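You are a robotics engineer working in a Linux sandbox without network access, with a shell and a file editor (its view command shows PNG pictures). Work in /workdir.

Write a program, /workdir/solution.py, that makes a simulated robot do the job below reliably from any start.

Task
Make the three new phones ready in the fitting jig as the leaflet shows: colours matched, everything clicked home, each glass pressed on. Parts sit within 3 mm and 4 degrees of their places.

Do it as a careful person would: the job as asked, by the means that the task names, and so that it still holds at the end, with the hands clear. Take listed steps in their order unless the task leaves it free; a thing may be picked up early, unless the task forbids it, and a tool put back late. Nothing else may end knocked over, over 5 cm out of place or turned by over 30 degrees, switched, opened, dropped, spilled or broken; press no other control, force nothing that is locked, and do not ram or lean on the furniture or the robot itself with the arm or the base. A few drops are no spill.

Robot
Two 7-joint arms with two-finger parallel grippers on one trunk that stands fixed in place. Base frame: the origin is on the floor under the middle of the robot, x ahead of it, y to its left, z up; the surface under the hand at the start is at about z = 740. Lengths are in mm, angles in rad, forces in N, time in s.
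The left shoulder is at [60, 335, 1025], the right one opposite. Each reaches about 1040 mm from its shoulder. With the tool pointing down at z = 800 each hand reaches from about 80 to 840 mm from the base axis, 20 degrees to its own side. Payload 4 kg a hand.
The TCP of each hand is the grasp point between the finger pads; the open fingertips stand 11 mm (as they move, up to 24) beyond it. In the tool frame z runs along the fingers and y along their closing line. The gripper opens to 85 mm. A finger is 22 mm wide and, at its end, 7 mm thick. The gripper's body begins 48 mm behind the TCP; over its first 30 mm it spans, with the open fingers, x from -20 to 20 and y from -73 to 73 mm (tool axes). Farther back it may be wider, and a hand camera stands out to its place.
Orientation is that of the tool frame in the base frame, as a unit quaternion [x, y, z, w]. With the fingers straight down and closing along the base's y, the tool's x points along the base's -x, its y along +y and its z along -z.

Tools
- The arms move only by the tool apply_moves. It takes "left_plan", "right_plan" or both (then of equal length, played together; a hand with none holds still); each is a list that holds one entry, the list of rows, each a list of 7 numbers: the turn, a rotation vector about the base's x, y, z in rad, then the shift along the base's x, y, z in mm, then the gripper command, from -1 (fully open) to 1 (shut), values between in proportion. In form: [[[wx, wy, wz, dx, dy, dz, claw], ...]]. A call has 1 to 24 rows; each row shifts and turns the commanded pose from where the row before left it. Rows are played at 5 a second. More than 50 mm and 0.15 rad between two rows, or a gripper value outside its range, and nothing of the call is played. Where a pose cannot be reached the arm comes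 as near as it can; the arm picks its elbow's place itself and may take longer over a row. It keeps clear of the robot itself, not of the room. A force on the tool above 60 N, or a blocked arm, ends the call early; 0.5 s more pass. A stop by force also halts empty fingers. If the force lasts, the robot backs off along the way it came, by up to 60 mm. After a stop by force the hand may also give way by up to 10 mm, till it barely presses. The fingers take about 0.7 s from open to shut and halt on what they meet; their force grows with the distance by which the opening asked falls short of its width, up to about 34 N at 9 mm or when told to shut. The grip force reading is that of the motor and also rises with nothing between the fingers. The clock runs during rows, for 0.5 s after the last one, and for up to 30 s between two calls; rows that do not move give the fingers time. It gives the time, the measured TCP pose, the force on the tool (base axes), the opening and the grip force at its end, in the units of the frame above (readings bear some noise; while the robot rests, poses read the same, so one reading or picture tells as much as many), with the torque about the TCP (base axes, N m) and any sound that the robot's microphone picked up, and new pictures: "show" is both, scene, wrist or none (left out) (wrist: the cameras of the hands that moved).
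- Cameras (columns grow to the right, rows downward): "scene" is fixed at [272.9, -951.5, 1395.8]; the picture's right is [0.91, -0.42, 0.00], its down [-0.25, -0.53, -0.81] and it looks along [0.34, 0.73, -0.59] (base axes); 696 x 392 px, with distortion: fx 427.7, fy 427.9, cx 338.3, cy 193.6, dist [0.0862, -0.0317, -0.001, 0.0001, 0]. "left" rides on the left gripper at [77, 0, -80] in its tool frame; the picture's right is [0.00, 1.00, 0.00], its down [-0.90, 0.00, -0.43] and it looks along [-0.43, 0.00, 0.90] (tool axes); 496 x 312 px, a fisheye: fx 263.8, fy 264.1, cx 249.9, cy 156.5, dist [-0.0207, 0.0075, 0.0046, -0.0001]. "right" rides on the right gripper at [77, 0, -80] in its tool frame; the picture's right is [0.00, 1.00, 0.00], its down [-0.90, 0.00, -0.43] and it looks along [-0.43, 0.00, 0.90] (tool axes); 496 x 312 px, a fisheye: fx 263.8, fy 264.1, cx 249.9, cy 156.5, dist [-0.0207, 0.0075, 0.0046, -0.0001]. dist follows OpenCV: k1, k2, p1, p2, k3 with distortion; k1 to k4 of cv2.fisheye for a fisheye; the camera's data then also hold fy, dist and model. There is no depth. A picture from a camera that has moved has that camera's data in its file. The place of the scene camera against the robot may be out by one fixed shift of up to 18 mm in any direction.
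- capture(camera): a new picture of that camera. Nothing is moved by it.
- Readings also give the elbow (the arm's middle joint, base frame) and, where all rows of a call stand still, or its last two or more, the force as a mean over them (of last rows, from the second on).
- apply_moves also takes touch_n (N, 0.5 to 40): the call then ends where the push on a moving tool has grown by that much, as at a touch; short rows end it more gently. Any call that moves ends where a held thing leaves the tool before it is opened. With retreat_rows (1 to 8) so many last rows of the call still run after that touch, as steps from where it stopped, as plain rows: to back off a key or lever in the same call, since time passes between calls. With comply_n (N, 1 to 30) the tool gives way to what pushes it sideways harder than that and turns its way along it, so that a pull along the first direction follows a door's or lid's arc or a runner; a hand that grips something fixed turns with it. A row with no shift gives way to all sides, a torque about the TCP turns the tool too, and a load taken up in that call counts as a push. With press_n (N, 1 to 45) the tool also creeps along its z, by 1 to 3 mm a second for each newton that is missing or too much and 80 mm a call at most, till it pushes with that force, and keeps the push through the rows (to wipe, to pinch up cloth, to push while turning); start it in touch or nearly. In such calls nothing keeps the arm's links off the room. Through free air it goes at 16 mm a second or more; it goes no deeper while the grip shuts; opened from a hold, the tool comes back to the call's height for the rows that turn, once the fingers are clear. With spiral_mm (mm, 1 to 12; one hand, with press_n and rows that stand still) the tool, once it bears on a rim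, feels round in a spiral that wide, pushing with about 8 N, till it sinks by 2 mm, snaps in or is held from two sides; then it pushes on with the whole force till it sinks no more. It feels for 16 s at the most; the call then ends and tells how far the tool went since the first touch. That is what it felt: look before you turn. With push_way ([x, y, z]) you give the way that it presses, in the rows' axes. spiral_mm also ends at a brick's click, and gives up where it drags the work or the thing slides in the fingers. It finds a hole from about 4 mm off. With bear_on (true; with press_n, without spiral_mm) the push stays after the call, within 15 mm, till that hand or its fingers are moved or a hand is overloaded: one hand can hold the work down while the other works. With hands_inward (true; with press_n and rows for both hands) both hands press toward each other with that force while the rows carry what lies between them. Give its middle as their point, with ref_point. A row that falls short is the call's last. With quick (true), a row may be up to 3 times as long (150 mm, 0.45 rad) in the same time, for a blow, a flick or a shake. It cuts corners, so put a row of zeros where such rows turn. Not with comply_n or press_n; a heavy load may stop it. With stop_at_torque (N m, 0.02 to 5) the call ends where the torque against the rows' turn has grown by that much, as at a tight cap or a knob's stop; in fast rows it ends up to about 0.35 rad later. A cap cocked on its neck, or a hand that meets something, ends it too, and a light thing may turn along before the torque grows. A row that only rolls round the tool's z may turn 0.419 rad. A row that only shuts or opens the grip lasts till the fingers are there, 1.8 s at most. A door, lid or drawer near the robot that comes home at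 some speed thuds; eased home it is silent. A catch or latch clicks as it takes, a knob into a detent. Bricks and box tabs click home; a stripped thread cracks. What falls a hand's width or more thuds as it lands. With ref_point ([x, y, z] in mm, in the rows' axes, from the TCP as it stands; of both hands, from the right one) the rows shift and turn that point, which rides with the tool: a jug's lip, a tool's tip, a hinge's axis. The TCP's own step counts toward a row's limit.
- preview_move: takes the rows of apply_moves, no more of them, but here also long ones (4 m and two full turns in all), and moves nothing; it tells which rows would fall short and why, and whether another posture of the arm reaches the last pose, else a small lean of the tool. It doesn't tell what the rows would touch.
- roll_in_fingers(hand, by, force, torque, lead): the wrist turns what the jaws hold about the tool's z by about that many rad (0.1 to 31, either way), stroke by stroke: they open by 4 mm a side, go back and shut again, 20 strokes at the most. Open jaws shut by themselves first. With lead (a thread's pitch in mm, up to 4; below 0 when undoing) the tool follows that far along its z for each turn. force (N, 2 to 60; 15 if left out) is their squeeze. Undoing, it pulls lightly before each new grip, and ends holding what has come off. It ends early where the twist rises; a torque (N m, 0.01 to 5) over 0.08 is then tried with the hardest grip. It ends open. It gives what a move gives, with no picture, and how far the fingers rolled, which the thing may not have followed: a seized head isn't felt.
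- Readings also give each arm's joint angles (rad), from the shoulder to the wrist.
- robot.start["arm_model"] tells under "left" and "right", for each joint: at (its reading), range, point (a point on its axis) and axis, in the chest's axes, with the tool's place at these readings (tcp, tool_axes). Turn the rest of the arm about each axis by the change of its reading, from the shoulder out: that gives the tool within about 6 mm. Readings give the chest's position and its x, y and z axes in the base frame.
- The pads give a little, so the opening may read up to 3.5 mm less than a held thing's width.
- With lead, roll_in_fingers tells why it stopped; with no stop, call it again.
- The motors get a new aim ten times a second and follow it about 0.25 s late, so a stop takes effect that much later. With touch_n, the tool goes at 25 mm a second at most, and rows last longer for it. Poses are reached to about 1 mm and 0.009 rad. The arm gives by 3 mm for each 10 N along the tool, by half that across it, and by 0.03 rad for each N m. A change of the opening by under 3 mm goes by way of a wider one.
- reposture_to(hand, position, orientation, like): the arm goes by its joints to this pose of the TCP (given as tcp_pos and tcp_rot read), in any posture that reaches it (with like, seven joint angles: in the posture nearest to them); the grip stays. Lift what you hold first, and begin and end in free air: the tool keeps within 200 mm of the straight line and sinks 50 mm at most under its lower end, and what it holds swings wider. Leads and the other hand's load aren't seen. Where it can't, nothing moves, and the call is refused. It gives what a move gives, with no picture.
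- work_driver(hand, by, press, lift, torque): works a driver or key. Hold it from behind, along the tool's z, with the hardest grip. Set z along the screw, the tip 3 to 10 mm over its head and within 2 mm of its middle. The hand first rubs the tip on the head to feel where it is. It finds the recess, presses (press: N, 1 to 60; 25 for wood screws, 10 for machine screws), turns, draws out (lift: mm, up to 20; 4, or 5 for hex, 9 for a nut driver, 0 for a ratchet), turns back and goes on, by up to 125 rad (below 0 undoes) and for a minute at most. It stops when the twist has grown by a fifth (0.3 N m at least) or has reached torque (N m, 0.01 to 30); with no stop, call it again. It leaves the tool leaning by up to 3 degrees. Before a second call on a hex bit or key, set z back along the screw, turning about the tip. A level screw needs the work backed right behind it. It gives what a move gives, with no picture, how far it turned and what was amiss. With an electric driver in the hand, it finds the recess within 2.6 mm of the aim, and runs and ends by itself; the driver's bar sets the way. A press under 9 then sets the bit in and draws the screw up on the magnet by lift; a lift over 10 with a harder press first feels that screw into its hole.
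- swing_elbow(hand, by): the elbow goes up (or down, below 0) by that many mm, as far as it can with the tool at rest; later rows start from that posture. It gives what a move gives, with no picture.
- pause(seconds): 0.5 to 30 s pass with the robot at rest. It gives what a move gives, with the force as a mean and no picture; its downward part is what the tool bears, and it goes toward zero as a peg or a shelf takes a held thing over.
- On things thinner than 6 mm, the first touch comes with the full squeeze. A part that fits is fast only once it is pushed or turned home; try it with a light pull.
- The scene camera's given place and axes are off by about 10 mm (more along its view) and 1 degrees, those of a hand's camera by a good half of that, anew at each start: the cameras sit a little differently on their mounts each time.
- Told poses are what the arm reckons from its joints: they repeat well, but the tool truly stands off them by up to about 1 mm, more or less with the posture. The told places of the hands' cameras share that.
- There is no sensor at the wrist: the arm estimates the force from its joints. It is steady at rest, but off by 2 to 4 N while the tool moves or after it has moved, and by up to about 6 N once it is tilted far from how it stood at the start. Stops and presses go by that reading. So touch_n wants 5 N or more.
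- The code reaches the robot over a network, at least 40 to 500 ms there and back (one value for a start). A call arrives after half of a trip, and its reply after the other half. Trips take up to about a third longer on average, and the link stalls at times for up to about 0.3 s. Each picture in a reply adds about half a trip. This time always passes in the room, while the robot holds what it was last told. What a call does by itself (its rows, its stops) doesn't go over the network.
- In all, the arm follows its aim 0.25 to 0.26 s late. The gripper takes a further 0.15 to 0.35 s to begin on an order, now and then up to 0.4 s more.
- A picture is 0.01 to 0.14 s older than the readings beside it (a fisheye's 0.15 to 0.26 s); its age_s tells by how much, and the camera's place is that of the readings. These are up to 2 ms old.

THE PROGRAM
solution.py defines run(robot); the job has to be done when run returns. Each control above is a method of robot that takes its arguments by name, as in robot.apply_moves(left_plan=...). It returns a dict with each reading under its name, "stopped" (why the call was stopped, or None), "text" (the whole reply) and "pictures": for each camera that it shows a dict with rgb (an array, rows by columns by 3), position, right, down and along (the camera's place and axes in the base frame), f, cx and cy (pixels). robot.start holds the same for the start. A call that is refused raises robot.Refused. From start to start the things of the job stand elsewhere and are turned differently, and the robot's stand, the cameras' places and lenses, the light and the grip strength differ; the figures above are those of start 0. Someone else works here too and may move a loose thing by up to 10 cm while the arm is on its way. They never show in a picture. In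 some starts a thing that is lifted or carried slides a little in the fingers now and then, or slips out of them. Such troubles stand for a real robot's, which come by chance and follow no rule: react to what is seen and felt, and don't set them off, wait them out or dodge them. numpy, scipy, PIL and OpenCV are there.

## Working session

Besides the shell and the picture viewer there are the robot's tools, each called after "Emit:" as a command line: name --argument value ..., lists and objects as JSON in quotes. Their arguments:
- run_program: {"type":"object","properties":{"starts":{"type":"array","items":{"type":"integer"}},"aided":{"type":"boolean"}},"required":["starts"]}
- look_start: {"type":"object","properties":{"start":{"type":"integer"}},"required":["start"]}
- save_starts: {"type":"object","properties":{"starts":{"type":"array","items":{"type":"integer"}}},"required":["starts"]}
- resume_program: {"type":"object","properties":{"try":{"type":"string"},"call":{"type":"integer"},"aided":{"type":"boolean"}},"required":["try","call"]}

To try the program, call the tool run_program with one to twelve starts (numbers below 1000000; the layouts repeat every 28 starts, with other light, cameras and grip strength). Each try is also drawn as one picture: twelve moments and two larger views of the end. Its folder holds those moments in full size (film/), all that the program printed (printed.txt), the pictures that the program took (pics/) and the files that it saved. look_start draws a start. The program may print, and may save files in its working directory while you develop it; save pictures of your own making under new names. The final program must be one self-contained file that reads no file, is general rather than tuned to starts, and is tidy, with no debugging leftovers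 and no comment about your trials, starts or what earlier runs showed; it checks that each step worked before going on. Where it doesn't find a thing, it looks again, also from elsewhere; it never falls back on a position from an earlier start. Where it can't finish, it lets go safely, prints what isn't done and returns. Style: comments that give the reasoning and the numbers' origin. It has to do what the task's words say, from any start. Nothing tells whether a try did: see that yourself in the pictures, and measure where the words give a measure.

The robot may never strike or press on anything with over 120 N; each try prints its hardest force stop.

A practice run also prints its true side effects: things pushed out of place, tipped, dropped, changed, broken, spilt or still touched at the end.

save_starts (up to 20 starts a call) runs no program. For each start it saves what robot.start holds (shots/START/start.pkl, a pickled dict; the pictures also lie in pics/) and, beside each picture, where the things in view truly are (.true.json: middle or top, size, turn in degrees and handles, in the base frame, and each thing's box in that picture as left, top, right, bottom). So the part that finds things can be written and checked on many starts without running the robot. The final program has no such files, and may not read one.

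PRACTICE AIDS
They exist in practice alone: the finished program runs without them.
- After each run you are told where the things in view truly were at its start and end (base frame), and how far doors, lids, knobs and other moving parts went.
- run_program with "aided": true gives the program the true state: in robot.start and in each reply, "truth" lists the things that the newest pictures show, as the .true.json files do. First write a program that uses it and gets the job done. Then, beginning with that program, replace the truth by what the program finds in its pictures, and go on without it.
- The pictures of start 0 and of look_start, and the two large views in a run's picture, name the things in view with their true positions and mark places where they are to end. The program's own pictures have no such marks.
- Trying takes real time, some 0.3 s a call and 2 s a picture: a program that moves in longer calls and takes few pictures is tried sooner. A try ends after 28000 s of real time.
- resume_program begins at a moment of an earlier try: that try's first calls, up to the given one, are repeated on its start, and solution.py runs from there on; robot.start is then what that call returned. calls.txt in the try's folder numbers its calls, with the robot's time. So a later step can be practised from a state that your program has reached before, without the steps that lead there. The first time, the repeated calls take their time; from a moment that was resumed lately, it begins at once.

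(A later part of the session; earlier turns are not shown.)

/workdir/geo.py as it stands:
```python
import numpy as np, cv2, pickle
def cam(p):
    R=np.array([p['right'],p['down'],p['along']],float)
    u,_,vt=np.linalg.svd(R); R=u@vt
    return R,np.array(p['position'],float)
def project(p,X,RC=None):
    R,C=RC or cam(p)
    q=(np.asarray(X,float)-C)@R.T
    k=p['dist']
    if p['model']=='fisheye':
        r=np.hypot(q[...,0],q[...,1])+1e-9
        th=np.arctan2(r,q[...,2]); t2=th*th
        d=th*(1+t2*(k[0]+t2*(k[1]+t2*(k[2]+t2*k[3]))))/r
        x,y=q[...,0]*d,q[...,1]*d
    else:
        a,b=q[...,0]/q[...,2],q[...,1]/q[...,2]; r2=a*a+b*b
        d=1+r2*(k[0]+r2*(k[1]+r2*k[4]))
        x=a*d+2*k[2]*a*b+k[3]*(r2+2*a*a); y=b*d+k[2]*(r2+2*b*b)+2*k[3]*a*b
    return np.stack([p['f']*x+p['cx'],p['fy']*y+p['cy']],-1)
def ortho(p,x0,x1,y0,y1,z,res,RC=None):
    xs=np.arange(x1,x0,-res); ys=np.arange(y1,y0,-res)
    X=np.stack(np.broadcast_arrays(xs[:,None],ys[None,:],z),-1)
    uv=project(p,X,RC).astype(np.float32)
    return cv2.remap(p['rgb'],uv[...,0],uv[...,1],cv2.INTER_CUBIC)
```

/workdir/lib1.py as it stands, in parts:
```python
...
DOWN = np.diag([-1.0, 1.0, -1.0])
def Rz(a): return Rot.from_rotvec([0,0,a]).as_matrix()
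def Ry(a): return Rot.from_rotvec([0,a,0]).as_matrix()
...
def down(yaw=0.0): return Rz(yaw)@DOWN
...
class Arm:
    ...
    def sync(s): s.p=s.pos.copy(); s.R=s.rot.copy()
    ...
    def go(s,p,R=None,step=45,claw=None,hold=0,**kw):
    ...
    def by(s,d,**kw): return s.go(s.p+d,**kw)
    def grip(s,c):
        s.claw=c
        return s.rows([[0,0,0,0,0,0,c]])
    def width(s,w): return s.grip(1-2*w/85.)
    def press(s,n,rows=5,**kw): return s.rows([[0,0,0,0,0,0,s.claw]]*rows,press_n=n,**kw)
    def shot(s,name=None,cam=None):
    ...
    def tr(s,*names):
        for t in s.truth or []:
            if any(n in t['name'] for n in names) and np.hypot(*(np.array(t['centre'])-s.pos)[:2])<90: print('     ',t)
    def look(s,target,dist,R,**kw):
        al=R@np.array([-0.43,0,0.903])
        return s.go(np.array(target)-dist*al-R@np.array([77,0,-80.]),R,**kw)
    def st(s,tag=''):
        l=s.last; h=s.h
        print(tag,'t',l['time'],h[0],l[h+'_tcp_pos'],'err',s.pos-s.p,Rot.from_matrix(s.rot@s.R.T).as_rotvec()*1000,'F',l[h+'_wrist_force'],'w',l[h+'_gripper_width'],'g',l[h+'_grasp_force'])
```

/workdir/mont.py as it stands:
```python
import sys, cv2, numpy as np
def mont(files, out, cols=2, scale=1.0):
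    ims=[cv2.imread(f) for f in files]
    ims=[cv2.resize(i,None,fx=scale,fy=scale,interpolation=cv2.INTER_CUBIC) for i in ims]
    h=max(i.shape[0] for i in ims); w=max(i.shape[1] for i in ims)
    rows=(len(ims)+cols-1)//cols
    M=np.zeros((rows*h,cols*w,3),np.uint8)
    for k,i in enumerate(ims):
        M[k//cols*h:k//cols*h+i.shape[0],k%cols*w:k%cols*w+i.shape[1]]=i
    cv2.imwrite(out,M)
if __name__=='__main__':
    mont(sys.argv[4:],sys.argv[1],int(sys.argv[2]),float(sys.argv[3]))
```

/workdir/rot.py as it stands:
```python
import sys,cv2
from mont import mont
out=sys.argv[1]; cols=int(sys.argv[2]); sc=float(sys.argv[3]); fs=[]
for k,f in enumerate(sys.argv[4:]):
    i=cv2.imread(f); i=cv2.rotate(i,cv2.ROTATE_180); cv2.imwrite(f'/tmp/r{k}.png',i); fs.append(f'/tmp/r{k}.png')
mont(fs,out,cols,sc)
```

View /workdir/v/a.png

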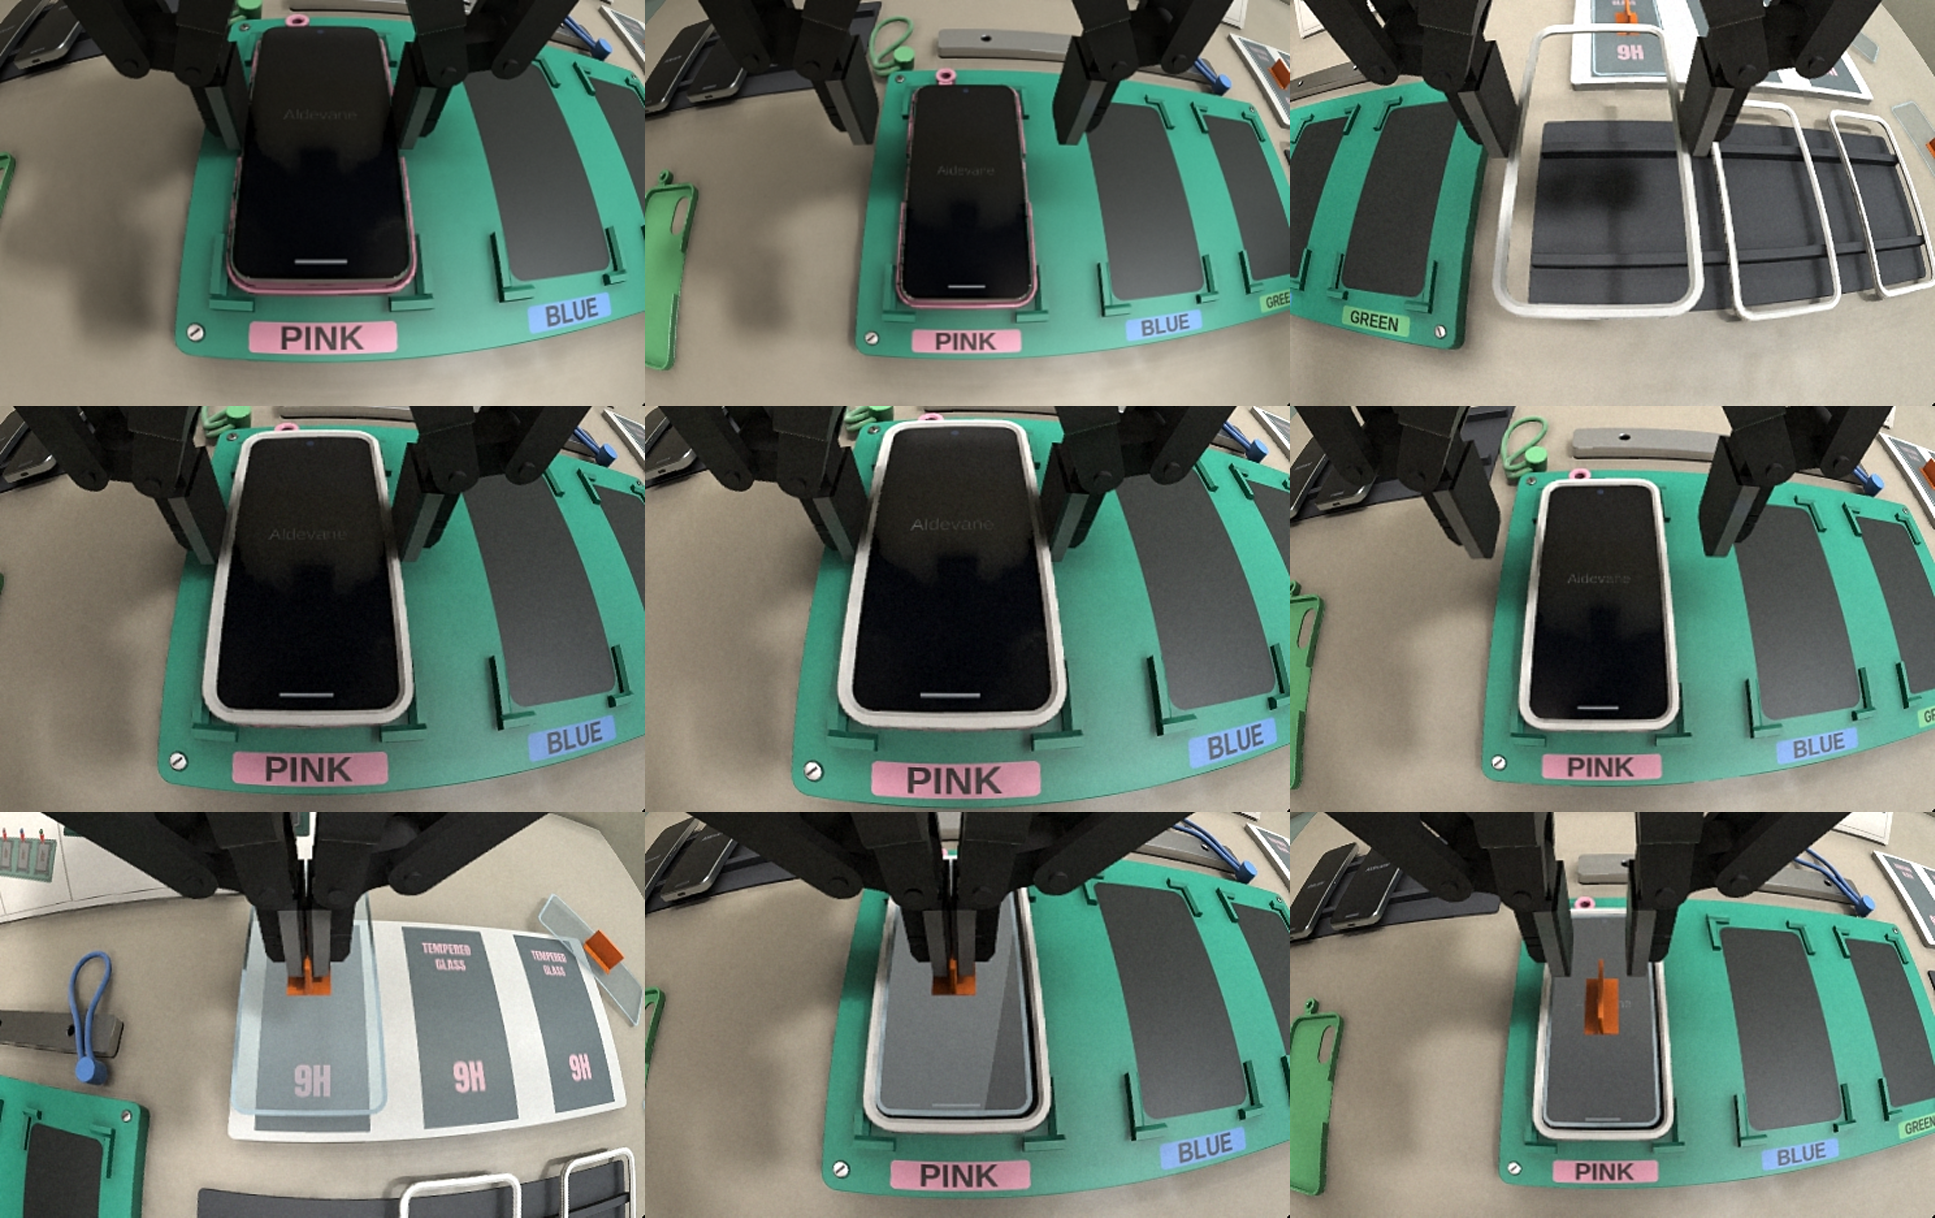

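```bash
cd /workdir; cat >> geo.py <<'E'
from scipy.spatial.transform import Rotation as Rot
def RC(p,cal):
    R,C=cam(p); cal=np.array(cal,float)
    return Rot.from_rotvec(cal[3:6]/1000).as_matrix()@R, C+R.T@cal[:3]
def grid(o,x1,y1,res,x0=0,y0=0,st=10):
    o=o.copy(); h,w=o.shape[:2]; g=o.copy()
    for k in range(-20,21):
        r=int(round((x1-(x0+k*st))/res)); c=int(round((y1-(y0+k*st))/res))
        if 0<=r<h: cv2.line(g,(0,r),(w,r),(255,255,0),1); cv2.putText(o,str(k*st),(2,r-2),0,0.4,(255,255,255),1)
        if 0<=c<w: cv2.line(g,(c,0),(c,h),(255,255,0),1); cv2.putText(o,str(k*st),(c+2,10),0,0.4,(255,255,255),1)
    return cv2.addWeighted(o,0.75,g,0.25,0)
E
python3 - <<'E'
from geo import *
cl=[0.3,-0.9,-9.5,-4.41,-0.66,0.11]; cr=[-4.21,3.82,0.66,-4.71,-3.14,-5.91]
ims=[]
for f,c,z in [('007_start2/k6',cl,759),('007_start2/k12',cl,761.7),('007_start2/k16',cr,763),('007_start2/k20',cr,761.5)]:
    p=pickle.load(open(f'runs/{f}.pkl','rb'))['pic']
    o=ortho(p,572-75,572+88,85.3-42,85.3+42,z,0.18,RC(p,c))
    ims.append(grid(o,572+88,85.3+42,0.18,572,85.3))
cv2.imwrite('v/a.png',np.hstack(ims)[:,:,::-1])
E
tail -3 runs/007_start2/calls.txt
cat lib1.py > solution.py; cat >> solution.py <<'E'
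def run(robot):
    L=Arm(robot,'left'); Rr=Arm(robot,'right')
    Rr.go([500,-100,900],DOWN)
    a=L; c=np.array([454,113,0.])
    a.go([454,113,850],DOWN,claw=-1)
    a.look([454,113,750],135,Ry(0.445)@DOWN,hold=1); a.shot('b0'); a.tr('strap')
    a.look([454,113,750],135,DOWN,hold=1); a.shot('b1'); a.tr('strap')
    a.look([454,113,750],135,Ry(-0.5)@DOWN,hold=1); a.shot('b2'); a.tr('strap')
    a.go([454,113,810],down(-0.33),claw=1-2*30/85)
    a.go([454,113,748+23.6],step=15,hold=1); a.shot('b3')
    a.grip(1); a.st(); a.shot('b4'); a.tr('strap')
    a.by([0,0,100],step=15,hold=2); a.shot('b5'); a.tr('strap')
    a.go([450,60,900],down(0),hold=2); a.shot('b6'); a.tr('strap')
    R=Rz(np.pi/2)@Ry(-np.pi/2+0.445)@DOWN
    Rr.go([450,-200,900],R)
    Rr.look([450,60,875],160,R,hold=2); Rr.st(); Rr.shot('b7')
    a.go([450,60,900],down(-1.0),hold=2); Rr.shot('b8')
    a.go([450,60,900],down(-1.9),hold=2); Rr.shot('b9')
    Rr.go([450,-200,900],R)
E
```

```text
64 101.5 s apply_moves
65 103.0 s apply_moves
66 103.2 s capture
```

View /workdir/v/a.png

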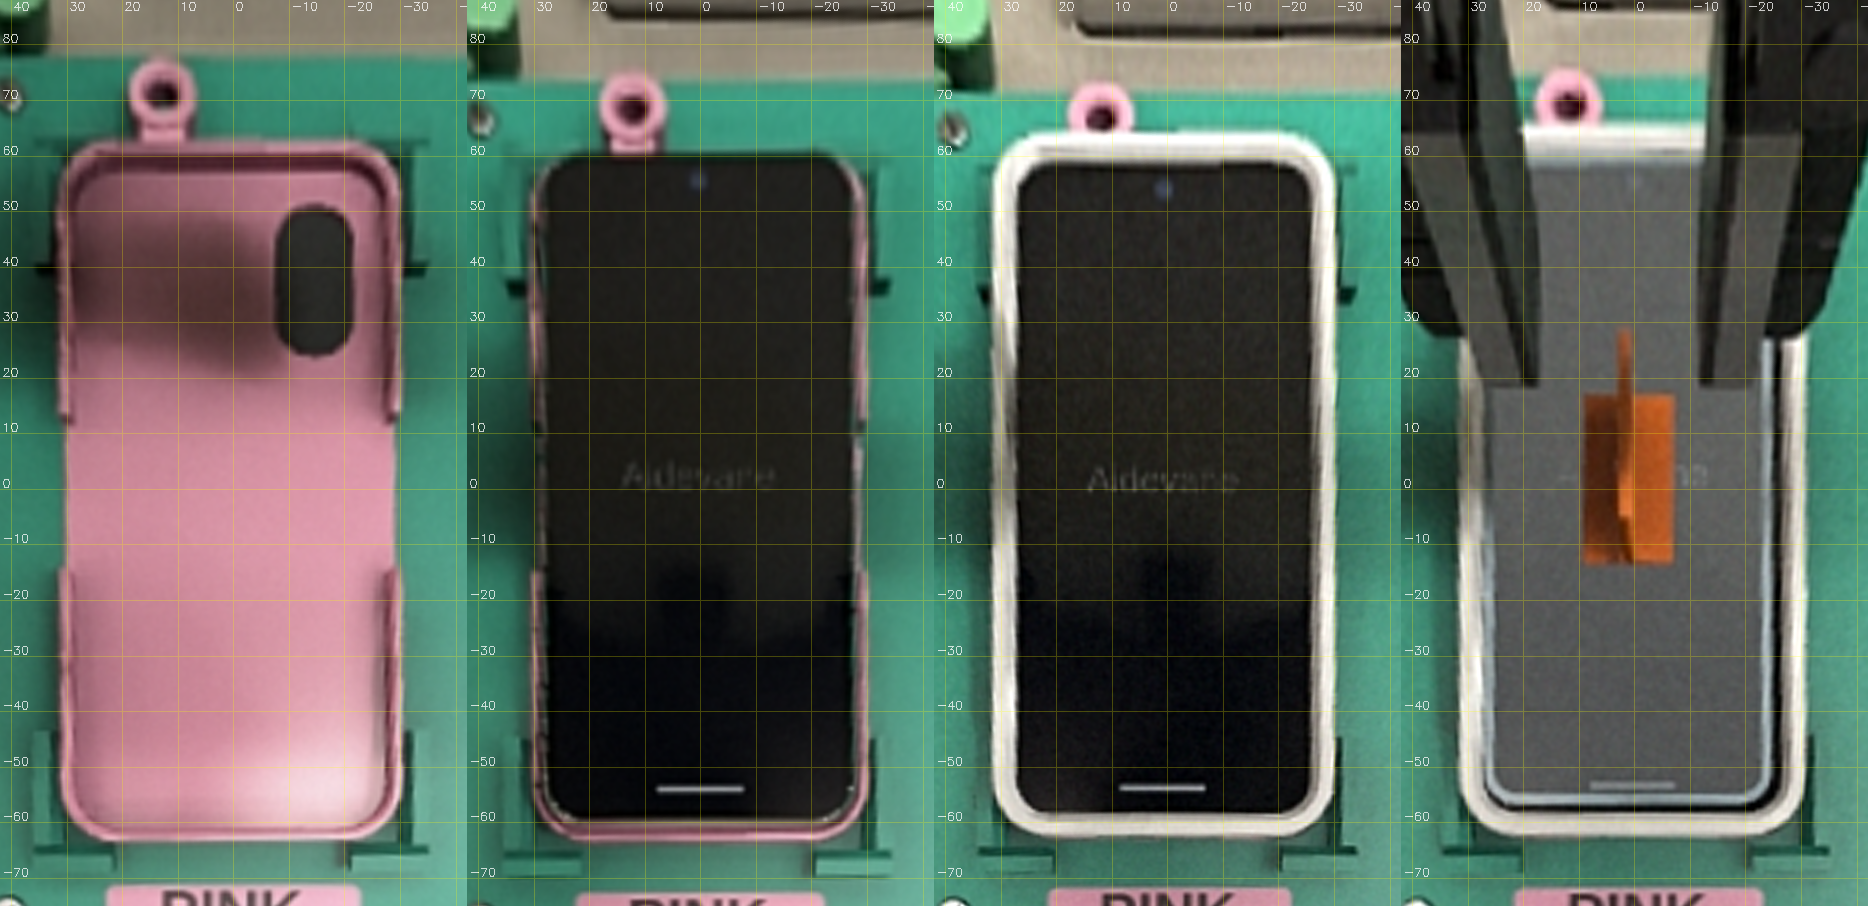

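Emit:
resume_program --try "007_start2" --call 66 --aided true

```text
start 2: the program ran to its end; ended at 146 s after 25 calls; force stops 0; side effects: fit button is still touched; picture: runs/008_start2/film.png
truly, at the start (base frame, mm): compact case middle [554.0, 193.0, 743.0], turned -88.0 degrees; screen glass middle [710.0, -250.0, 757.0], turned -88.0 degrees; compact case middle [549.0, 406.0, 743.0], turned -73.0 degrees; screen glass middle [767.0, -465.0, 755.0], turned 137.0 degrees; compact case middle [522.0, 295.0, 743.0], turned -86.0 degrees; screen glass middle [608.0, -522.0, 749.0], turned -71.0 degrees; compact phone middle [712.0, 373.0, 755.0], turned -90.0 degrees; front bumper middle [564.0, -232.0, 754.0], turned -90.0 degrees; strap button middle [454.0, 113.0, 750.0], turned 71.0 degrees; compact phone middle [712.0, 285.0, 755.0], turned -90.0 degrees; front bumper middle [564.0, -322.0, 754.0], turned -90.0 degrees; strap button middle [670.0, -128.0, 750.0], turned -49.0 degrees; compact phone middle [712.0, 197.0, 755.0], turned -90.0 degrees; front bumper middle [564.0, -412.0, 754.0], turned -90.0 degrees; strap button middle [667.0, 127.0, 750.0], turned 37.0 degrees; hand strap middle [716.0, -104.0, 748.0]
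truly, at the end (base frame, mm): compact case middle [580.0, 85.0, 755.0], turned -90.0 degrees; screen glass middle [574.0, 86.0, 771.0], turned -90.0 degrees; compact case middle [549.0, 406.0, 743.0], turned -73.0 degrees; screen glass middle [767.0, -465.0, 755.0], turned 137.0 degrees; compact case middle [522.0, 295.0, 743.0], turned -86.0 degrees; screen glass middle [608.0, -522.0, 749.0], turned -71.0 degrees; compact phone middle [712.0, 373.0, 755.0], turned -90.0 degrees; front bumper middle [573.0, 85.0, 762.0], turned -90.0 degrees; strap button middle [449.0, 61.0, 879.0], turned 0.0 degrees; compact phone middle [712.0, 285.0, 755.0], turned -90.0 degrees; front bumper middle [564.0, -322.0, 754.0], turned -90.0 degrees; strap button middle [670.0, -128.0, 750.0], turned -49.0 degrees; compact phone middle [573.0, 85.0, 758.0], turned -90.0 degrees; front bumper middle [564.0, -412.0, 754.0], turned -90.0 degrees; strap button middle [667.0, 127.0, 750.0], turned 37.0 degrees; hand strap middle [449.0, 88.0, 842.0]
me': 'strap button', 'centre': [454.0, 113.0, 750.0], 'size': [14.0, 14.0, 20.0], 'yaw': 71.0, 'tilt': 1, 'foot_top_z': [740.0, 760.0]}
      {'name': 'hand strap', 'centre': [405.0, 129.0, 744.0], 'corners': [[365.0, 132.0, 742.0], [448.0, 112.0, 751.0], [449.0, 117.0, 751.0], [372.0, 151.0, 742.0]], 'top_z': 752.0}
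      {'name': 'strap button', 'centre': [454.0, 113.0, 750.0], 'size': [14.0, 14.0, 20.0], 'yaw': 71.0, 'tilt': 1, 'foot_top_z': [740.0, 760.0]}
      {'name': 'hand strap', 'centre': [405.0, 129.0, 744.0], 'corners': [[365.0, 132.0, 742.0], [448.0, 112.0, 751.0], [449.0, 117.0, 751.0], [372.0, 151.0, 742.0]], 'top_z': 752.0}
      {'name': 'strap button', 'centre': [454.0, 113.0, 750.0], 'size': [14.0, 14.0, 20.0], 'yaw': 71.0, 'tilt': 1, 'foot_top_z': [740.0, 760.0]}
      {'name': 'hand strap', 'centre': [405.0, 129.0, 744.0], 'corners': [[365.0, 132.0, 742.0], [448.0, 112.0, 751.0], [449.0, 117.0, 751.0], [372.0, 151.0, 742.0]], 'top_z': 752.0}
 t 124.2 l [455.0, 112.4, 770.8] err [ 1.  -0.6 -0.8] [-3.94  0.66  2.66] F [-1.0, 0.4, -0.8] w 14.0 g 35.6
      {'name': 'strap button', 'centre': [453.0, 113.0, 750.0], 'size': [14.0, 14.0, 20.0], 'yaw': 72.0, 'tilt': 1, 'foot_top_z': [740.0, 760.0]}
      {'name': 'hand strap', 'centre': [405.0, 129.0, 744.0], 'corners': [[365.0, 132.0, 742.0], [447.0, 111.0, 752.0], [449.0, 117.0, 752.0], [372.0, 151.0, 742.0]], 'top_z': 752.0}
      {'name': 'strap button', 'centre': [453.0, 112.0, 851.0], 'size': [14.0, 14.0, 20.0], 'yaw': 72.0, 'tilt': 1, 'foot_top_z': [841.0, 861.0]}
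      {'name': 'hand strap', 'centre': [429.0, 120.0, 813.0], 'corners': [[423.0, 137.0, 780.0], [416.0, 107.0, 790.0], [447.0, 111.0, 852.0], [428.0, 139.0, 795.0]], 'top_z': 852.0}
      {'name': 'strap button', 'centre': [449.0, 59.0, 879.0], 'size': [14.0, 14.0, 20.0], 'yaw': 91.0, 'tilt': 1, 'foot_top_z': [869.0, 889.0]}
      {'name': 'hand strap', 'centre': [422.0, 57.0, 842.0], 'corners': [[412.0, 42.0, 809.0], [417.0, 39.0, 824.0], [444.0, 62.0, 880.0], [413.0, 72.0, 818.0]], 'top_z': 880.0}
   >> ['right hand out of reach, approached as far as the arm can: row 12 (row 12: joint 7 at its end (1 is at the shoulder); short by 6.0 mm and 0.105 rad)']
 t 137.2 r [458.6, 23.7, 907.8] err [ 8.6  18.37 -2.36] [-198.26  193.51 -304.  ] F [-2.6, -12.9, 0.5] w 21.2 g 1.7
   >> ['left hand out of reach, approached as far as the arm can: row 6 (row 6: joint 6, 7 at its end (1 is at the shoulder); short by 1.0 mm and 0.122 rad)']
```

```bash
cd /workdir; python3 rot.py v/a.png 3 1.3 runs/008_start2/b{0,1,2,3,4,5,7,8,9}.png
```

```text
(no output)
```

View /workdir/v/a.png

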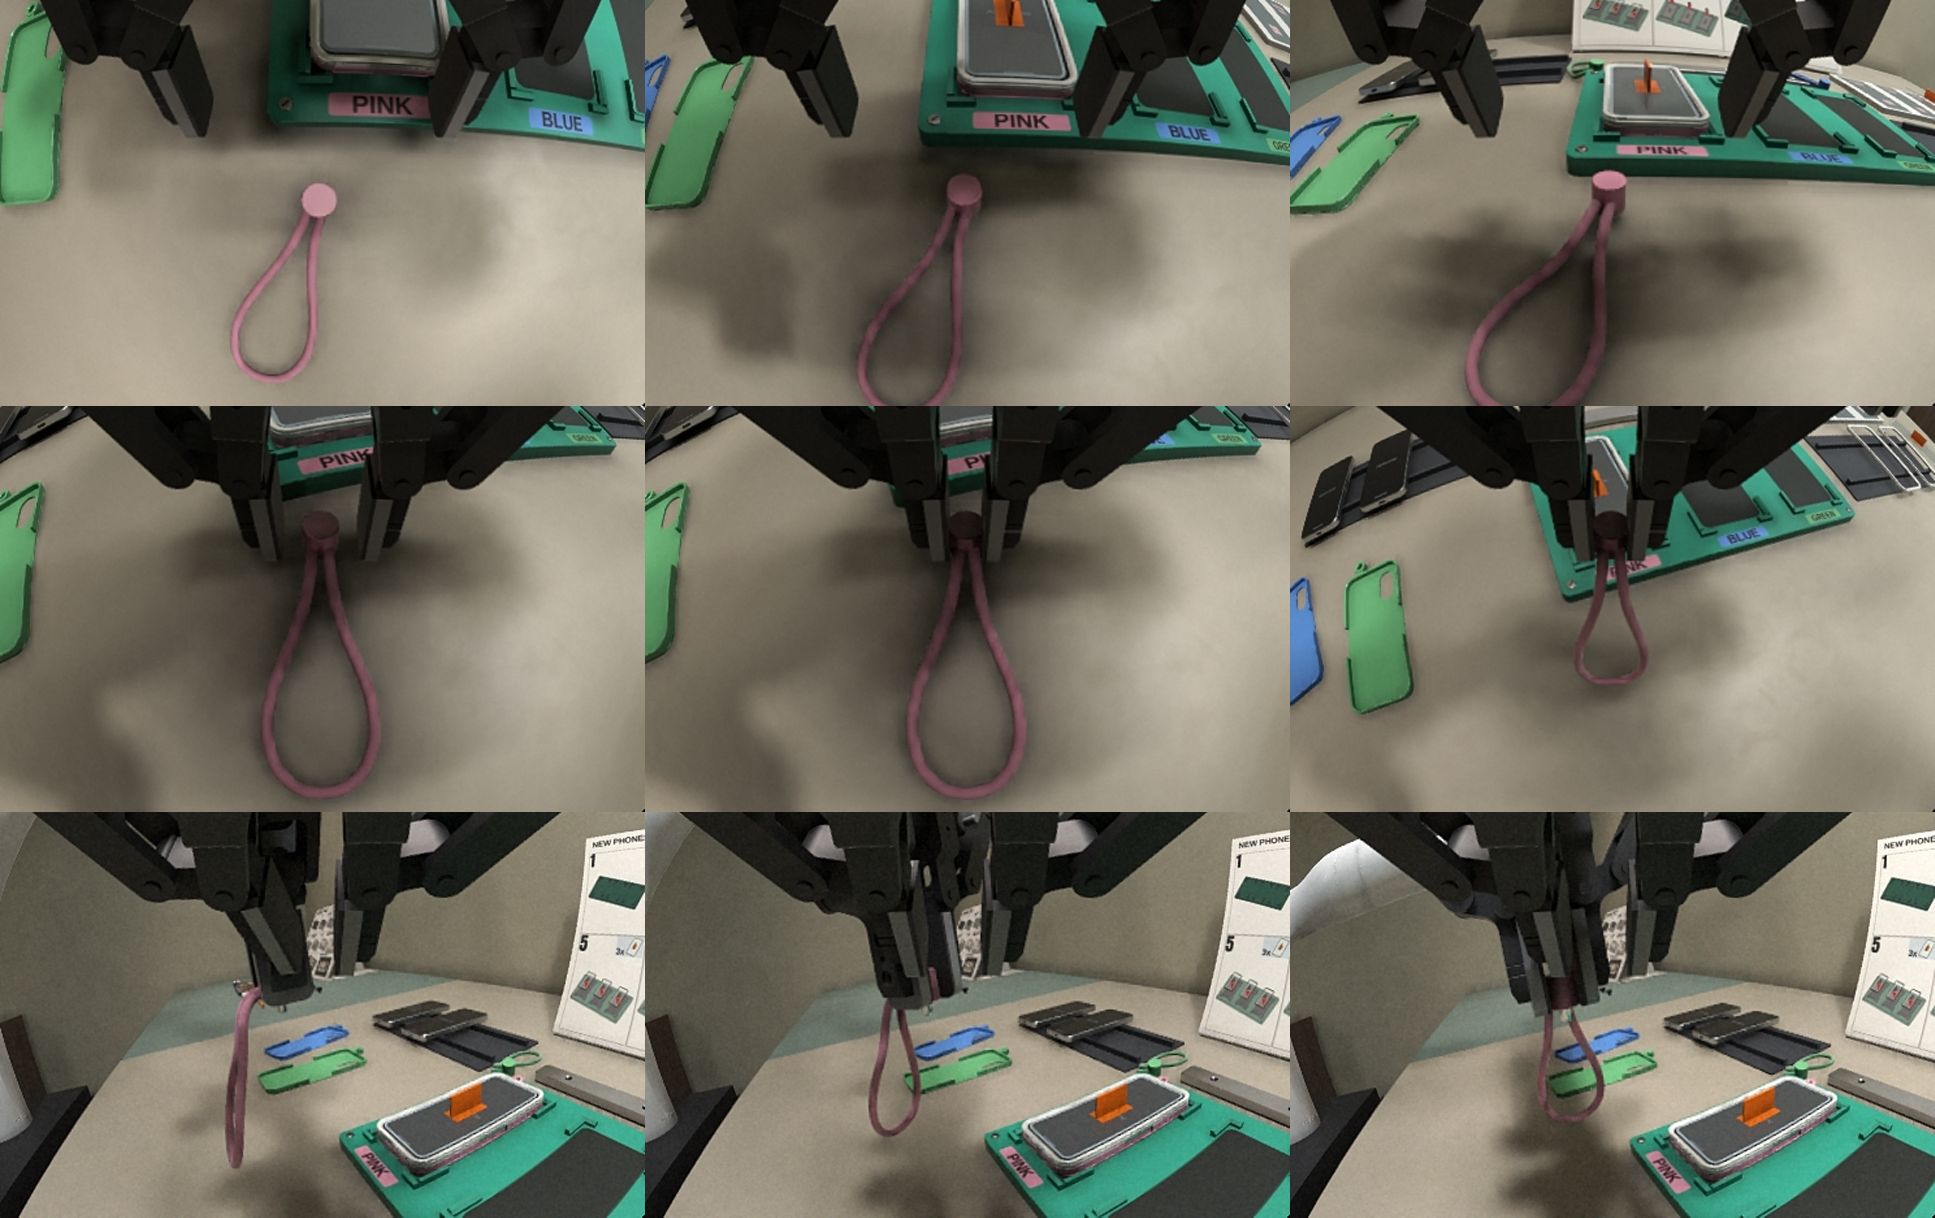

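```bash
cd /workdir; cat lib1.py > solution.py; cat >> solution.py <<'E'
def run(robot):
    L=Arm(robot,'left'); Rr=Arm(robot,'right')
    Rr.go([400,-450,950],DOWN)
    a=L
    a.go([454,113,850],down(1.4),claw=1-2*28/85)
    a.go([454,113,810],down(2.81)); a.st()
    a.go([453.7,113,753.5+24.2],step=15,hold=1); a.st()
    a.grip(1); a.st(); a.shot('b4'); a.tr('button')
    a.by([0,0,100],step=15,hold=2)
    a.go([550,98,880],down(1.4))
    a.go([690,98,870],down(0))
    a.go([690,98,815],step=15); a.shot('b5')
    a.go([645,98.3,800],step=15,hold=2); a.st(); a.shot('b6'); a.tr('button')
    a.by([0,0,-15],step=1,touch_n=5); a.st('touch'); a.shot('b7'); a.tr('button')
    for n in (6,10,15):
        a.press(n); a.st('press'); a.shot('b8'); a.tr('button')
    a.width(24);  a.by([0,0,50],hold=1); a.st(); a.sync(); a.shot('b9'); a.tr('button')
    a.grip(-1)
    a.look([645,98,765],135,Ry(-0.6)@DOWN,hold=1); a.shot('b10')
    a.go([600,98,850],DOWN)
    a.look([645,98,765],150,Rz(1.57)@Ry(-0.6)@DOWN,hold=1); a.shot('b11')
E
```

```text
(no output)
```

Emit:
resume_program --try "007_start2" --call 66 --aided true

```text
start 2: the program ran to its end; ended at 155 s after 30 calls; force stops 0; side effects: none; picture: runs/009_start2/film.png
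truly, at the start (base frame, mm): compact case middle [554.0, 193.0, 743.0], turned -88.0 degrees; screen glass middle [710.0, -250.0, 757.0], turned -88.0 degrees; compact case middle [549.0, 406.0, 743.0], turned -73.0 degrees; screen glass middle [767.0, -465.0, 755.0], turned 137.0 degrees; compact case middle [522.0, 295.0, 743.0], turned -86.0 degrees; screen glass middle [608.0, -522.0, 749.0], turned -71.0 degrees; compact phone middle [712.0, 373.0, 755.0], turned -90.0 degrees; front bumper middle [564.0, -232.0, 754.0], turned -90.0 degrees; strap button middle [454.0, 113.0, 750.0], turned 71.0 degrees; compact phone middle [712.0, 285.0, 755.0], turned -90.0 degrees; front bumper middle [564.0, -322.0, 754.0], turned -90.0 degrees; strap button middle [670.0, -128.0, 750.0], turned -49.0 degrees; compact phone middle [712.0, 197.0, 755.0], turned -90.0 degrees; front bumper middle [564.0, -412.0, 754.0], turned -90.0 degrees; strap button middle [667.0, 127.0, 750.0], turned 37.0 degrees; hand strap middle [716.0, -104.0, 748.0]
truly, at the end (base frame, mm): compact case middle [580.0, 85.0, 755.0], turned -90.0 degrees; screen glass middle [574.0, 86.0, 771.0], turned -90.0 degrees; compact case middle [549.0, 406.0, 743.0], turned -73.0 degrees; screen glass middle [767.0, -465.0, 755.0], turned 137.0 degrees; compact case middle [522.0, 295.0, 743.0], turned -86.0 degrees; screen glass middle [608.0, -522.0, 749.0], turned -71.0 degrees; compact phone middle [712.0, 373.0, 755.0], turned -90.0 degrees; front bumper middle [573.0, 85.0, 762.0], turned -90.0 degrees; strap button middle [645.0, 97.0, 763.0], turned -88.0 degrees; compact phone middle [712.0, 285.0, 755.0], turned -90.0 degrees; front bumper middle [564.0, -322.0, 754.0], turned -90.0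 degrees; strap button middle [670.0, -128.0, 750.0], turned -49.0 degrees; compact phone middle [573.0, 85.0, 758.0], turned -90.0 degrees; front bumper middle [564.0, -412.0, 754.0], turned -90.0 degrees; strap button middle [667.0, 127.0, 750.0], turned 37.0 degrees; hand strap middle [693.0, 99.0, 751.0]
] F [1.8, 1.2, 2.0] w 14.0 g 36.3
      {'name': 'strap button', 'centre': [645.0, 98.0, 772.0], 'size': [14.0, 14.0, 20.0], 'yaw': -88.0, 'tilt': 0, 'foot_top_z': [762.0, 783.0]}
      {'name': 'strap button', 'centre': [667.0, 127.0, 750.0], 'size': [14.0, 14.0, 20.0], 'yaw': 37.0, 'tilt': 12, 'foot_top_z': [739.0, 762.0]}
   >> ['heard: snap', "stopped in row 13 (left hand): the force on the tool changed by as much as was asked; the commanded pose now lies on the row's line, as far along as the tool got"]
touch t 133.1 l [645.2, 97.6, 790.9] err [ 0.2 -0.7  0. ] [-4.  4.  4.] F [1.0, -0.4, 1.9] w 14.0 g 35.6
      {'name': 'strap button', 'centre': [645.0, 97.0, 763.0], 'size': [14.0, 14.0, 20.0], 'yaw': -88.0, 'tilt': 0, 'foot_top_z': [753.0, 773.0]}
      {'name': 'strap button', 'centre': [667.0, 127.0, 750.0], 'size': [14.0, 14.0, 20.0], 'yaw': 37.0, 'tilt': 12, 'foot_top_z': [739.0, 762.0]}
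press t 135.4 l [645.3, 97.6, 790.9] err [ 0.3 -0.7  0. ] [-4.  2.  4.] F [-0.8, 0.5, 6.2] w 14.0 g 35.9
      {'name': 'strap button', 'centre': [645.0, 97.0, 763.0], 'size': [14.0, 14.0, 20.0], 'yaw': -88.0, 'tilt': 0, 'foot_top_z': [753.0, 773.0]}
      {'name': 'strap button', 'centre': [667.0, 127.0, 750.0], 'size': [14.0, 14.0, 20.0], 'yaw': 37.0, 'tilt': 12, 'foot_top_z': [739.0, 762.0]}
press t 137.7 l [645.3, 97.5, 790.9] err [ 0.3 -0.8  0. ] [-4.  2.  4.] F [-2.4, 1.6, 10.4] w 14.0 g 35.8
      {'name': 'strap button', 'centre': [645.0, 97.0, 763.0], 'size': [14.0, 14.0, 20.0], 'yaw': -88.0, 'tilt': 0, 'foot_top_z': [753.0, 773.0]}
      {'name': 'strap button', 'centre': [667.0, 127.0, 750.0], 'size': [14.0, 14.0, 20.0], 'yaw': 37.0, 'tilt': 12, 'foot_top_z': [739.0, 762.0]}
press t 139.9 l [645.3, 97.5, 790.9] err [ 0.3 -0.8  0. ] [-4.  2.  4.] F [-4.2, 2.4, 14.8] w 14.0 g 35.9
      {'name': 'strap button', 'centre': [645.0, 97.0, 763.0], 'size': [14.0, 14.0, 20.0], 'yaw': -88.0, 'tilt': 0, 'foot_top_z': [753.0, 773.0]}
      {'name': 'strap button', 'centre': [667.0, 127.0, 750.0], 'size': [14.0, 14.0, 20.0], 'yaw': 37.0, 'tilt': 12, 'foot_top_z': [739.0, 762.0]}
 t 143.6 l [645.3, 98.4, 831.4] err [ 0.3  0.1 -9.5] [-4.  2.  4.] F [1.0, -0.8, 1.6] w 24.4 g 0.1
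      {'name': 'strap button', 'centre': [645.0, 97.0, 763.0], 'size': [14.0, 14.0, 20.0], 'yaw': -88.0, 'tilt': 0, 'foot_top_z': [753.0, 773.0]}
      {'name': 'strap button', 'centre': [667.0, 127.0, 750.0], 'size': [14.0, 14.0, 20.0], 'yaw': 37.0, 'tilt': 12, 'foot_top_z': [739.0, 762.0]}
```

```bash
cd /workdir; cat > pr.sh <<'E'
#!/bin/bash
d=$(ls -d runs/*/ | tail -1); [ -n "$1" ] && d=$(ls -d runs/$1*/)
sed -e "s/'size': [^]]*], //" -e "s/the force on the tool changed.*got/TOUCH/" $d/printed.txt | cut -c1-${2:-220}
E
chmod +x pr.sh; ./pr.sh; python3 rot.py v/a.png 3 1.3 runs/009_start2/b{5,6,8,9,10,11}.png
```

```text
 t 113.0 l [453.7, 112.5, 810.0] err [-0.3 -0.5 -0. ] [-0.33 -1.97 -0.02] F [-0.4, -0.3, 2.5] w 28.4 g 0.0
 t 114.6 l [452.9, 113.4, 777.9] err [-0.8  0.4  0.2] [-0.33 -1.97 -3.97] F [-0.5, -0.6, -0.3] w 28.4 g 0.0
 t 116.0 l [453.2, 113.2, 778.0] err [-0.5  0.2  0.3] [-0.33 -1.97 -3.97] F [-0.3, -0.7, -0.1] w 14.0 g 36.0
      {'name': 'strap button', 'centre': [454.0, 113.0, 750.0], 'yaw': 71.0, 'tilt': 1, 'foot_top_z': [740.0, 760.0]}
 t 129.2 l [644.7, 98.4, 800.3] err [-0.3  0.1  0.3] [-2.  2.  4.] F [1.8, 1.2, 2.0] w 14.0 g 36.3
      {'name': 'strap button', 'centre': [645.0, 98.0, 772.0], 'yaw': -88.0, 'tilt': 0, 'foot_top_z': [762.0, 783.0]}
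      {'name': 'strap button', 'centre': [667.0, 127.0, 750.0], 'yaw': 37.0, 'tilt': 12, 'foot_top_z': [739.0, 762.0]}
   >> ['heard: snap', "stopped in row 13 (left hand): TOUCH"]
touch t 133.1 l [645.2, 97.6, 790.9] err [ 0.2 -0.7  0. ] [-4.  4.  4.] F [1.0, -0.4, 1.9] w 14.0 g 35.6
      {'name': 'strap button', 'centre': [645.0, 97.0, 763.0], 'yaw': -88.0, 'tilt': 0, 'foot_top_z': [753.0, 773.0]}
      {'name': 'strap button', 'centre': [667.0, 127.0, 750.0], 'yaw': 37.0, 'tilt': 12, 'foot_top_z': [739.0, 762.0]}
press t 135.4 l [645.3, 97.6, 790.9] err [ 0.3 -0.7  0. ] [-4.  2.  4.] F [-0.8, 0.5, 6.2] w 14.0 g 35.9
      {'name': 'strap button', 'centre': [645.0, 97.0, 763.0], 'yaw': -88.0, 'tilt': 0, 'foot_top_z': [753.0, 773.0]}
      {'name': 'strap button', 'centre': [667.0, 127.0, 750.0], 'yaw': 37.0, 'tilt': 12, 'foot_top_z': [739.0, 762.0]}
press t 137.7 l [645.3, 97.5, 790.9] err [ 0.3 -0.8  0. ] [-4.  2.  4.] F [-2.4, 1.6, 10.4] w 14.0 g 35.8
      {'name': 'strap button', 'centre': [645.0, 97.0, 763.0], 'yaw': -88.0, 'tilt': 0, 'foot_top_z': [753.0, 773.0]}
      {'name': 'strap button', 'centre': [667.0, 127.0, 750.0], 'yaw': 37.0, 'tilt': 12, 'foot_top_z': [739.0, 762.0]}
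press t 139.9 l [645.3, 97.5, 790.9] err [ 0.3 -0.8  0. ] [-4.  2.  4.] F [-4.2, 2.4, 14.8] w 14.0 g 35.9
      {'name': 'strap button', 'centre': [645.0, 97.0, 763.0], 'yaw': -88.0, 'tilt': 0, 'foot_top_z': [753.0, 773.0]}
      {'name': 'strap button', 'centre': [667.0, 127.0, 750.0], 'yaw': 37.0, 'tilt': 12, 'foot_top_z': [739.0, 762.0]}
 t 143.6 l [645.3, 98.4, 831.4] err [ 0.3  0.1 -9.5] [-4.  2.  4.] F [1.0, -0.8, 1.6] w 24.4 g 0.1
      {'name': 'strap button', 'centre': [645.0, 97.0, 763.0], 'yaw': -88.0, 'tilt': 0, 'foot_top_z': [753.0, 773.0]}
      {'name': 'strap button', 'centre': [667.0, 127.0, 750.0], 'yaw': 37.0, 'tilt': 12, 'foot_top_z': [739.0, 762.0]}
```

View /workdir/v/a.png

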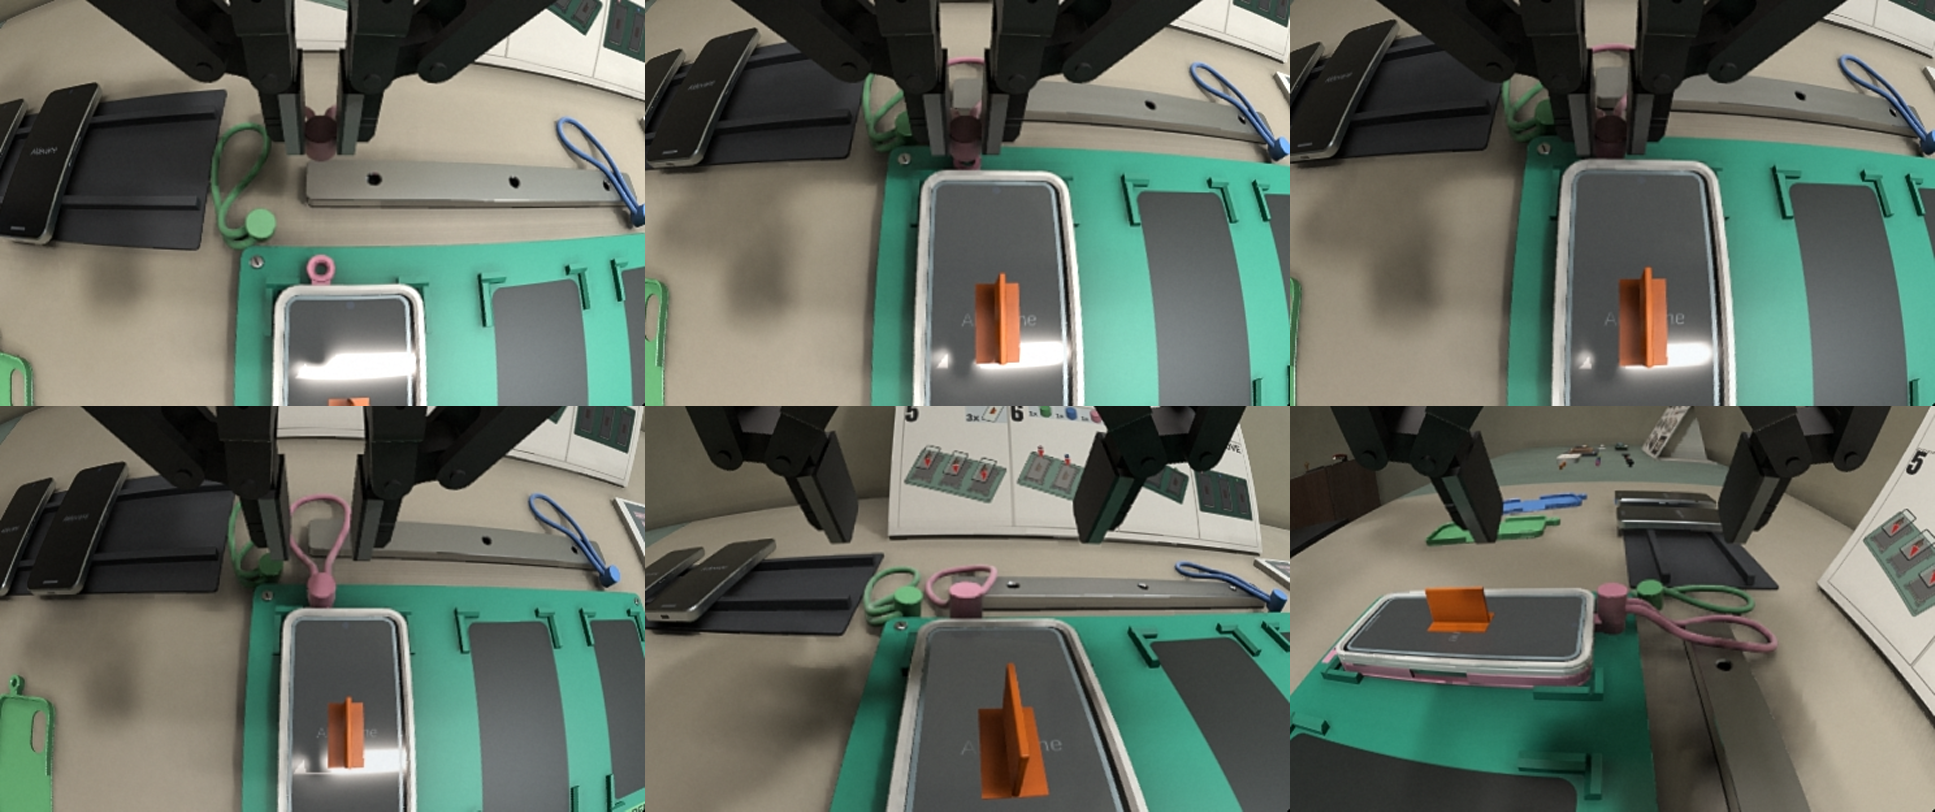

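```bash
cd /workdir; cat runs/009_start2/calls.txt | sed -n '60,90p' | tr '\n' ';'; cat lib1.py > solution.py; cat >> solution.py <<'E'
def run(robot):
    a=Arm(robot,'left'); a.st()
    for off in (3.5,3,2.5,2,1.5,1,0.5):
        a.go([645,97.6+off,800],down(1.0),step=15,hold=2)
        a.by([0,0,-15],step=1,touch_n=7); a.st('touch %g'%off)
        if 'snap' in a.last['text']: break
    a.shot(); a.tr('button')
E
```

```text
60 96.3 s apply_moves;61 96.6 s capture;62 98.5 s apply_moves;63 98.8 s capture;64 101.5 s apply_moves;65 103.0 s apply_moves;66 103.2 s capture;67 106.9 s apply_moves;68 110.0 s apply_moves;69 113.0 s apply_moves;70 114.6 s apply_moves;71 116.0 s apply_moves;72 116.4 s capture;73 119.1 s apply_moves;74 122.1 s apply_moves;75 125.1 s apply_moves;76 126.7 s apply_moves;77 127.0 s capture;78 129.2 s apply_moves;79 129.5 s capture;80 133.1 s apply_moves;81 133.4 s capture;82 135.4 s apply_moves;83 135.7 s capture;84 137.7 s apply_moves;85 138.0 s capture;86 139.9 s apply_moves;87 140.2 s capture;88 142.2 s apply_moves;89 143.6 s apply_moves;90 143.9 s capture;
```

Emit:
resume_program --try "009_start2" --call 78 --aided true

```text
start 2: the program ran to its end; ended at 140 s after 5 calls; force stops 0; side effects: fit button is still touched; picture: runs/010_start2/film.png
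truly, at the start (base frame, mm): compact case middle [554.0, 193.0, 743.0], turned -88.0 degrees; screen glass middle [710.0, -250.0, 757.0], turned -88.0 degrees; compact case middle [549.0, 406.0, 743.0], turned -73.0 degrees; screen glass middle [767.0, -465.0, 755.0], turned 137.0 degrees; compact case middle [522.0, 295.0, 743.0], turned -86.0 degrees; screen glass middle [608.0, -522.0, 749.0], turned -71.0 degrees; compact phone middle [712.0, 373.0, 755.0], turned -90.0 degrees; front bumper middle [564.0, -232.0, 754.0], turned -90.0 degrees; strap button middle [454.0, 113.0, 750.0], turned 71.0 degrees; compact phone middle [712.0, 285.0, 755.0], turned -90.0 degrees; front bumper middle [564.0, -322.0, 754.0], turned -90.0 degrees; strap button middle [670.0, -128.0, 750.0], turned -49.0 degrees; compact phone middle [712.0, 197.0, 755.0], turned -90.0 degrees; front bumper middle [564.0, -412.0, 754.0], turned -90.0 degrees; strap button middle [667.0, 127.0, 750.0], turned 37.0 degrees; hand strap middle [716.0, -104.0, 748.0]
truly, at the end (base frame, mm): compact case middle [580.0, 85.0, 755.0], turned -89.0 degrees; screen glass middle [574.0, 86.0, 771.0], turned -90.0 degrees; compact case middle [549.0, 406.0, 743.0], turned -73.0 degrees; screen glass middle [767.0, -465.0, 755.0], turned 137.0 degrees; compact case middle [522.0, 295.0, 743.0], turned -86.0 degrees; screen glass middle [608.0, -522.0, 749.0], turned -71.0 degrees; compact phone middle [712.0, 373.0, 755.0], turned -90.0 degrees; front bumper middle [573.0, 85.0, 762.0], turned -89.0 degrees; strap button middle [645.0, 98.0, 763.0], turned -32.0 degrees; compact phone middle [712.0, 285.0, 755.0], turned -90.0 degrees; front bumper middle [564.0, -322.0, 754.0], turned -90.0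 degrees; strap button middle [670.0, -128.0, 750.0], turned -49.0 degrees; compact phone middle [573.0, 85.0, 758.0], turned -90.0 degrees; front bumper middle [564.0, -412.0, 754.0], turned -90.0 degrees; strap button middle [667.0, 127.0, 750.0], turned 37.0 degrees; hand strap middle [686.0, 109.0, 751.0]
 t 129.2 l [645.0, 98.3, 800.5] err [0. 0. 0.] [0. 0. 0.] F [1.8, 1.2, 2.0] w 14.0 g 35.7
   >> ["stopped in row 9 (left hand): the force on the tool changed by as much as was asked; the commanded pose now lies on the row's line, as far along as the tool got"]
touch 3.5 t 134.6 l [646.0, 100.4, 796.6] err [ 1.  -0.7  0. ] [-0.96  1.76 -2.9 ] F [0.7, -0.6, 1.9] w 14.0 g 36.1
   >> ['heard: snap', "stopped in row 15 (left hand): the force on the tool changed by as much as was asked; the commanded pose now lies on the row's line, as far along as the tool got"]
touch 3 t 139.8 l [644.9, 98.3, 791.0] err [0. 0. 0.] [-1.75 -0.96 -1.15] F [1.5, -1.8, 0.6] w 14.0 g 36.4
      {'name': 'strap button', 'centre': [645.0, 98.0, 763.0], 'size': [14.0, 14.0, 20.0], 'yaw': -32.0, 'tilt': 0, 'foot_top_z': [753.0, 773.0]}
      {'name': 'strap button', 'centre': [667.0, 127.0, 750.0], 'size': [14.0, 14.0, 20.0], 'yaw': 37.0, 'tilt': 12, 'foot_top_z': [739.0, 762.0]}
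```

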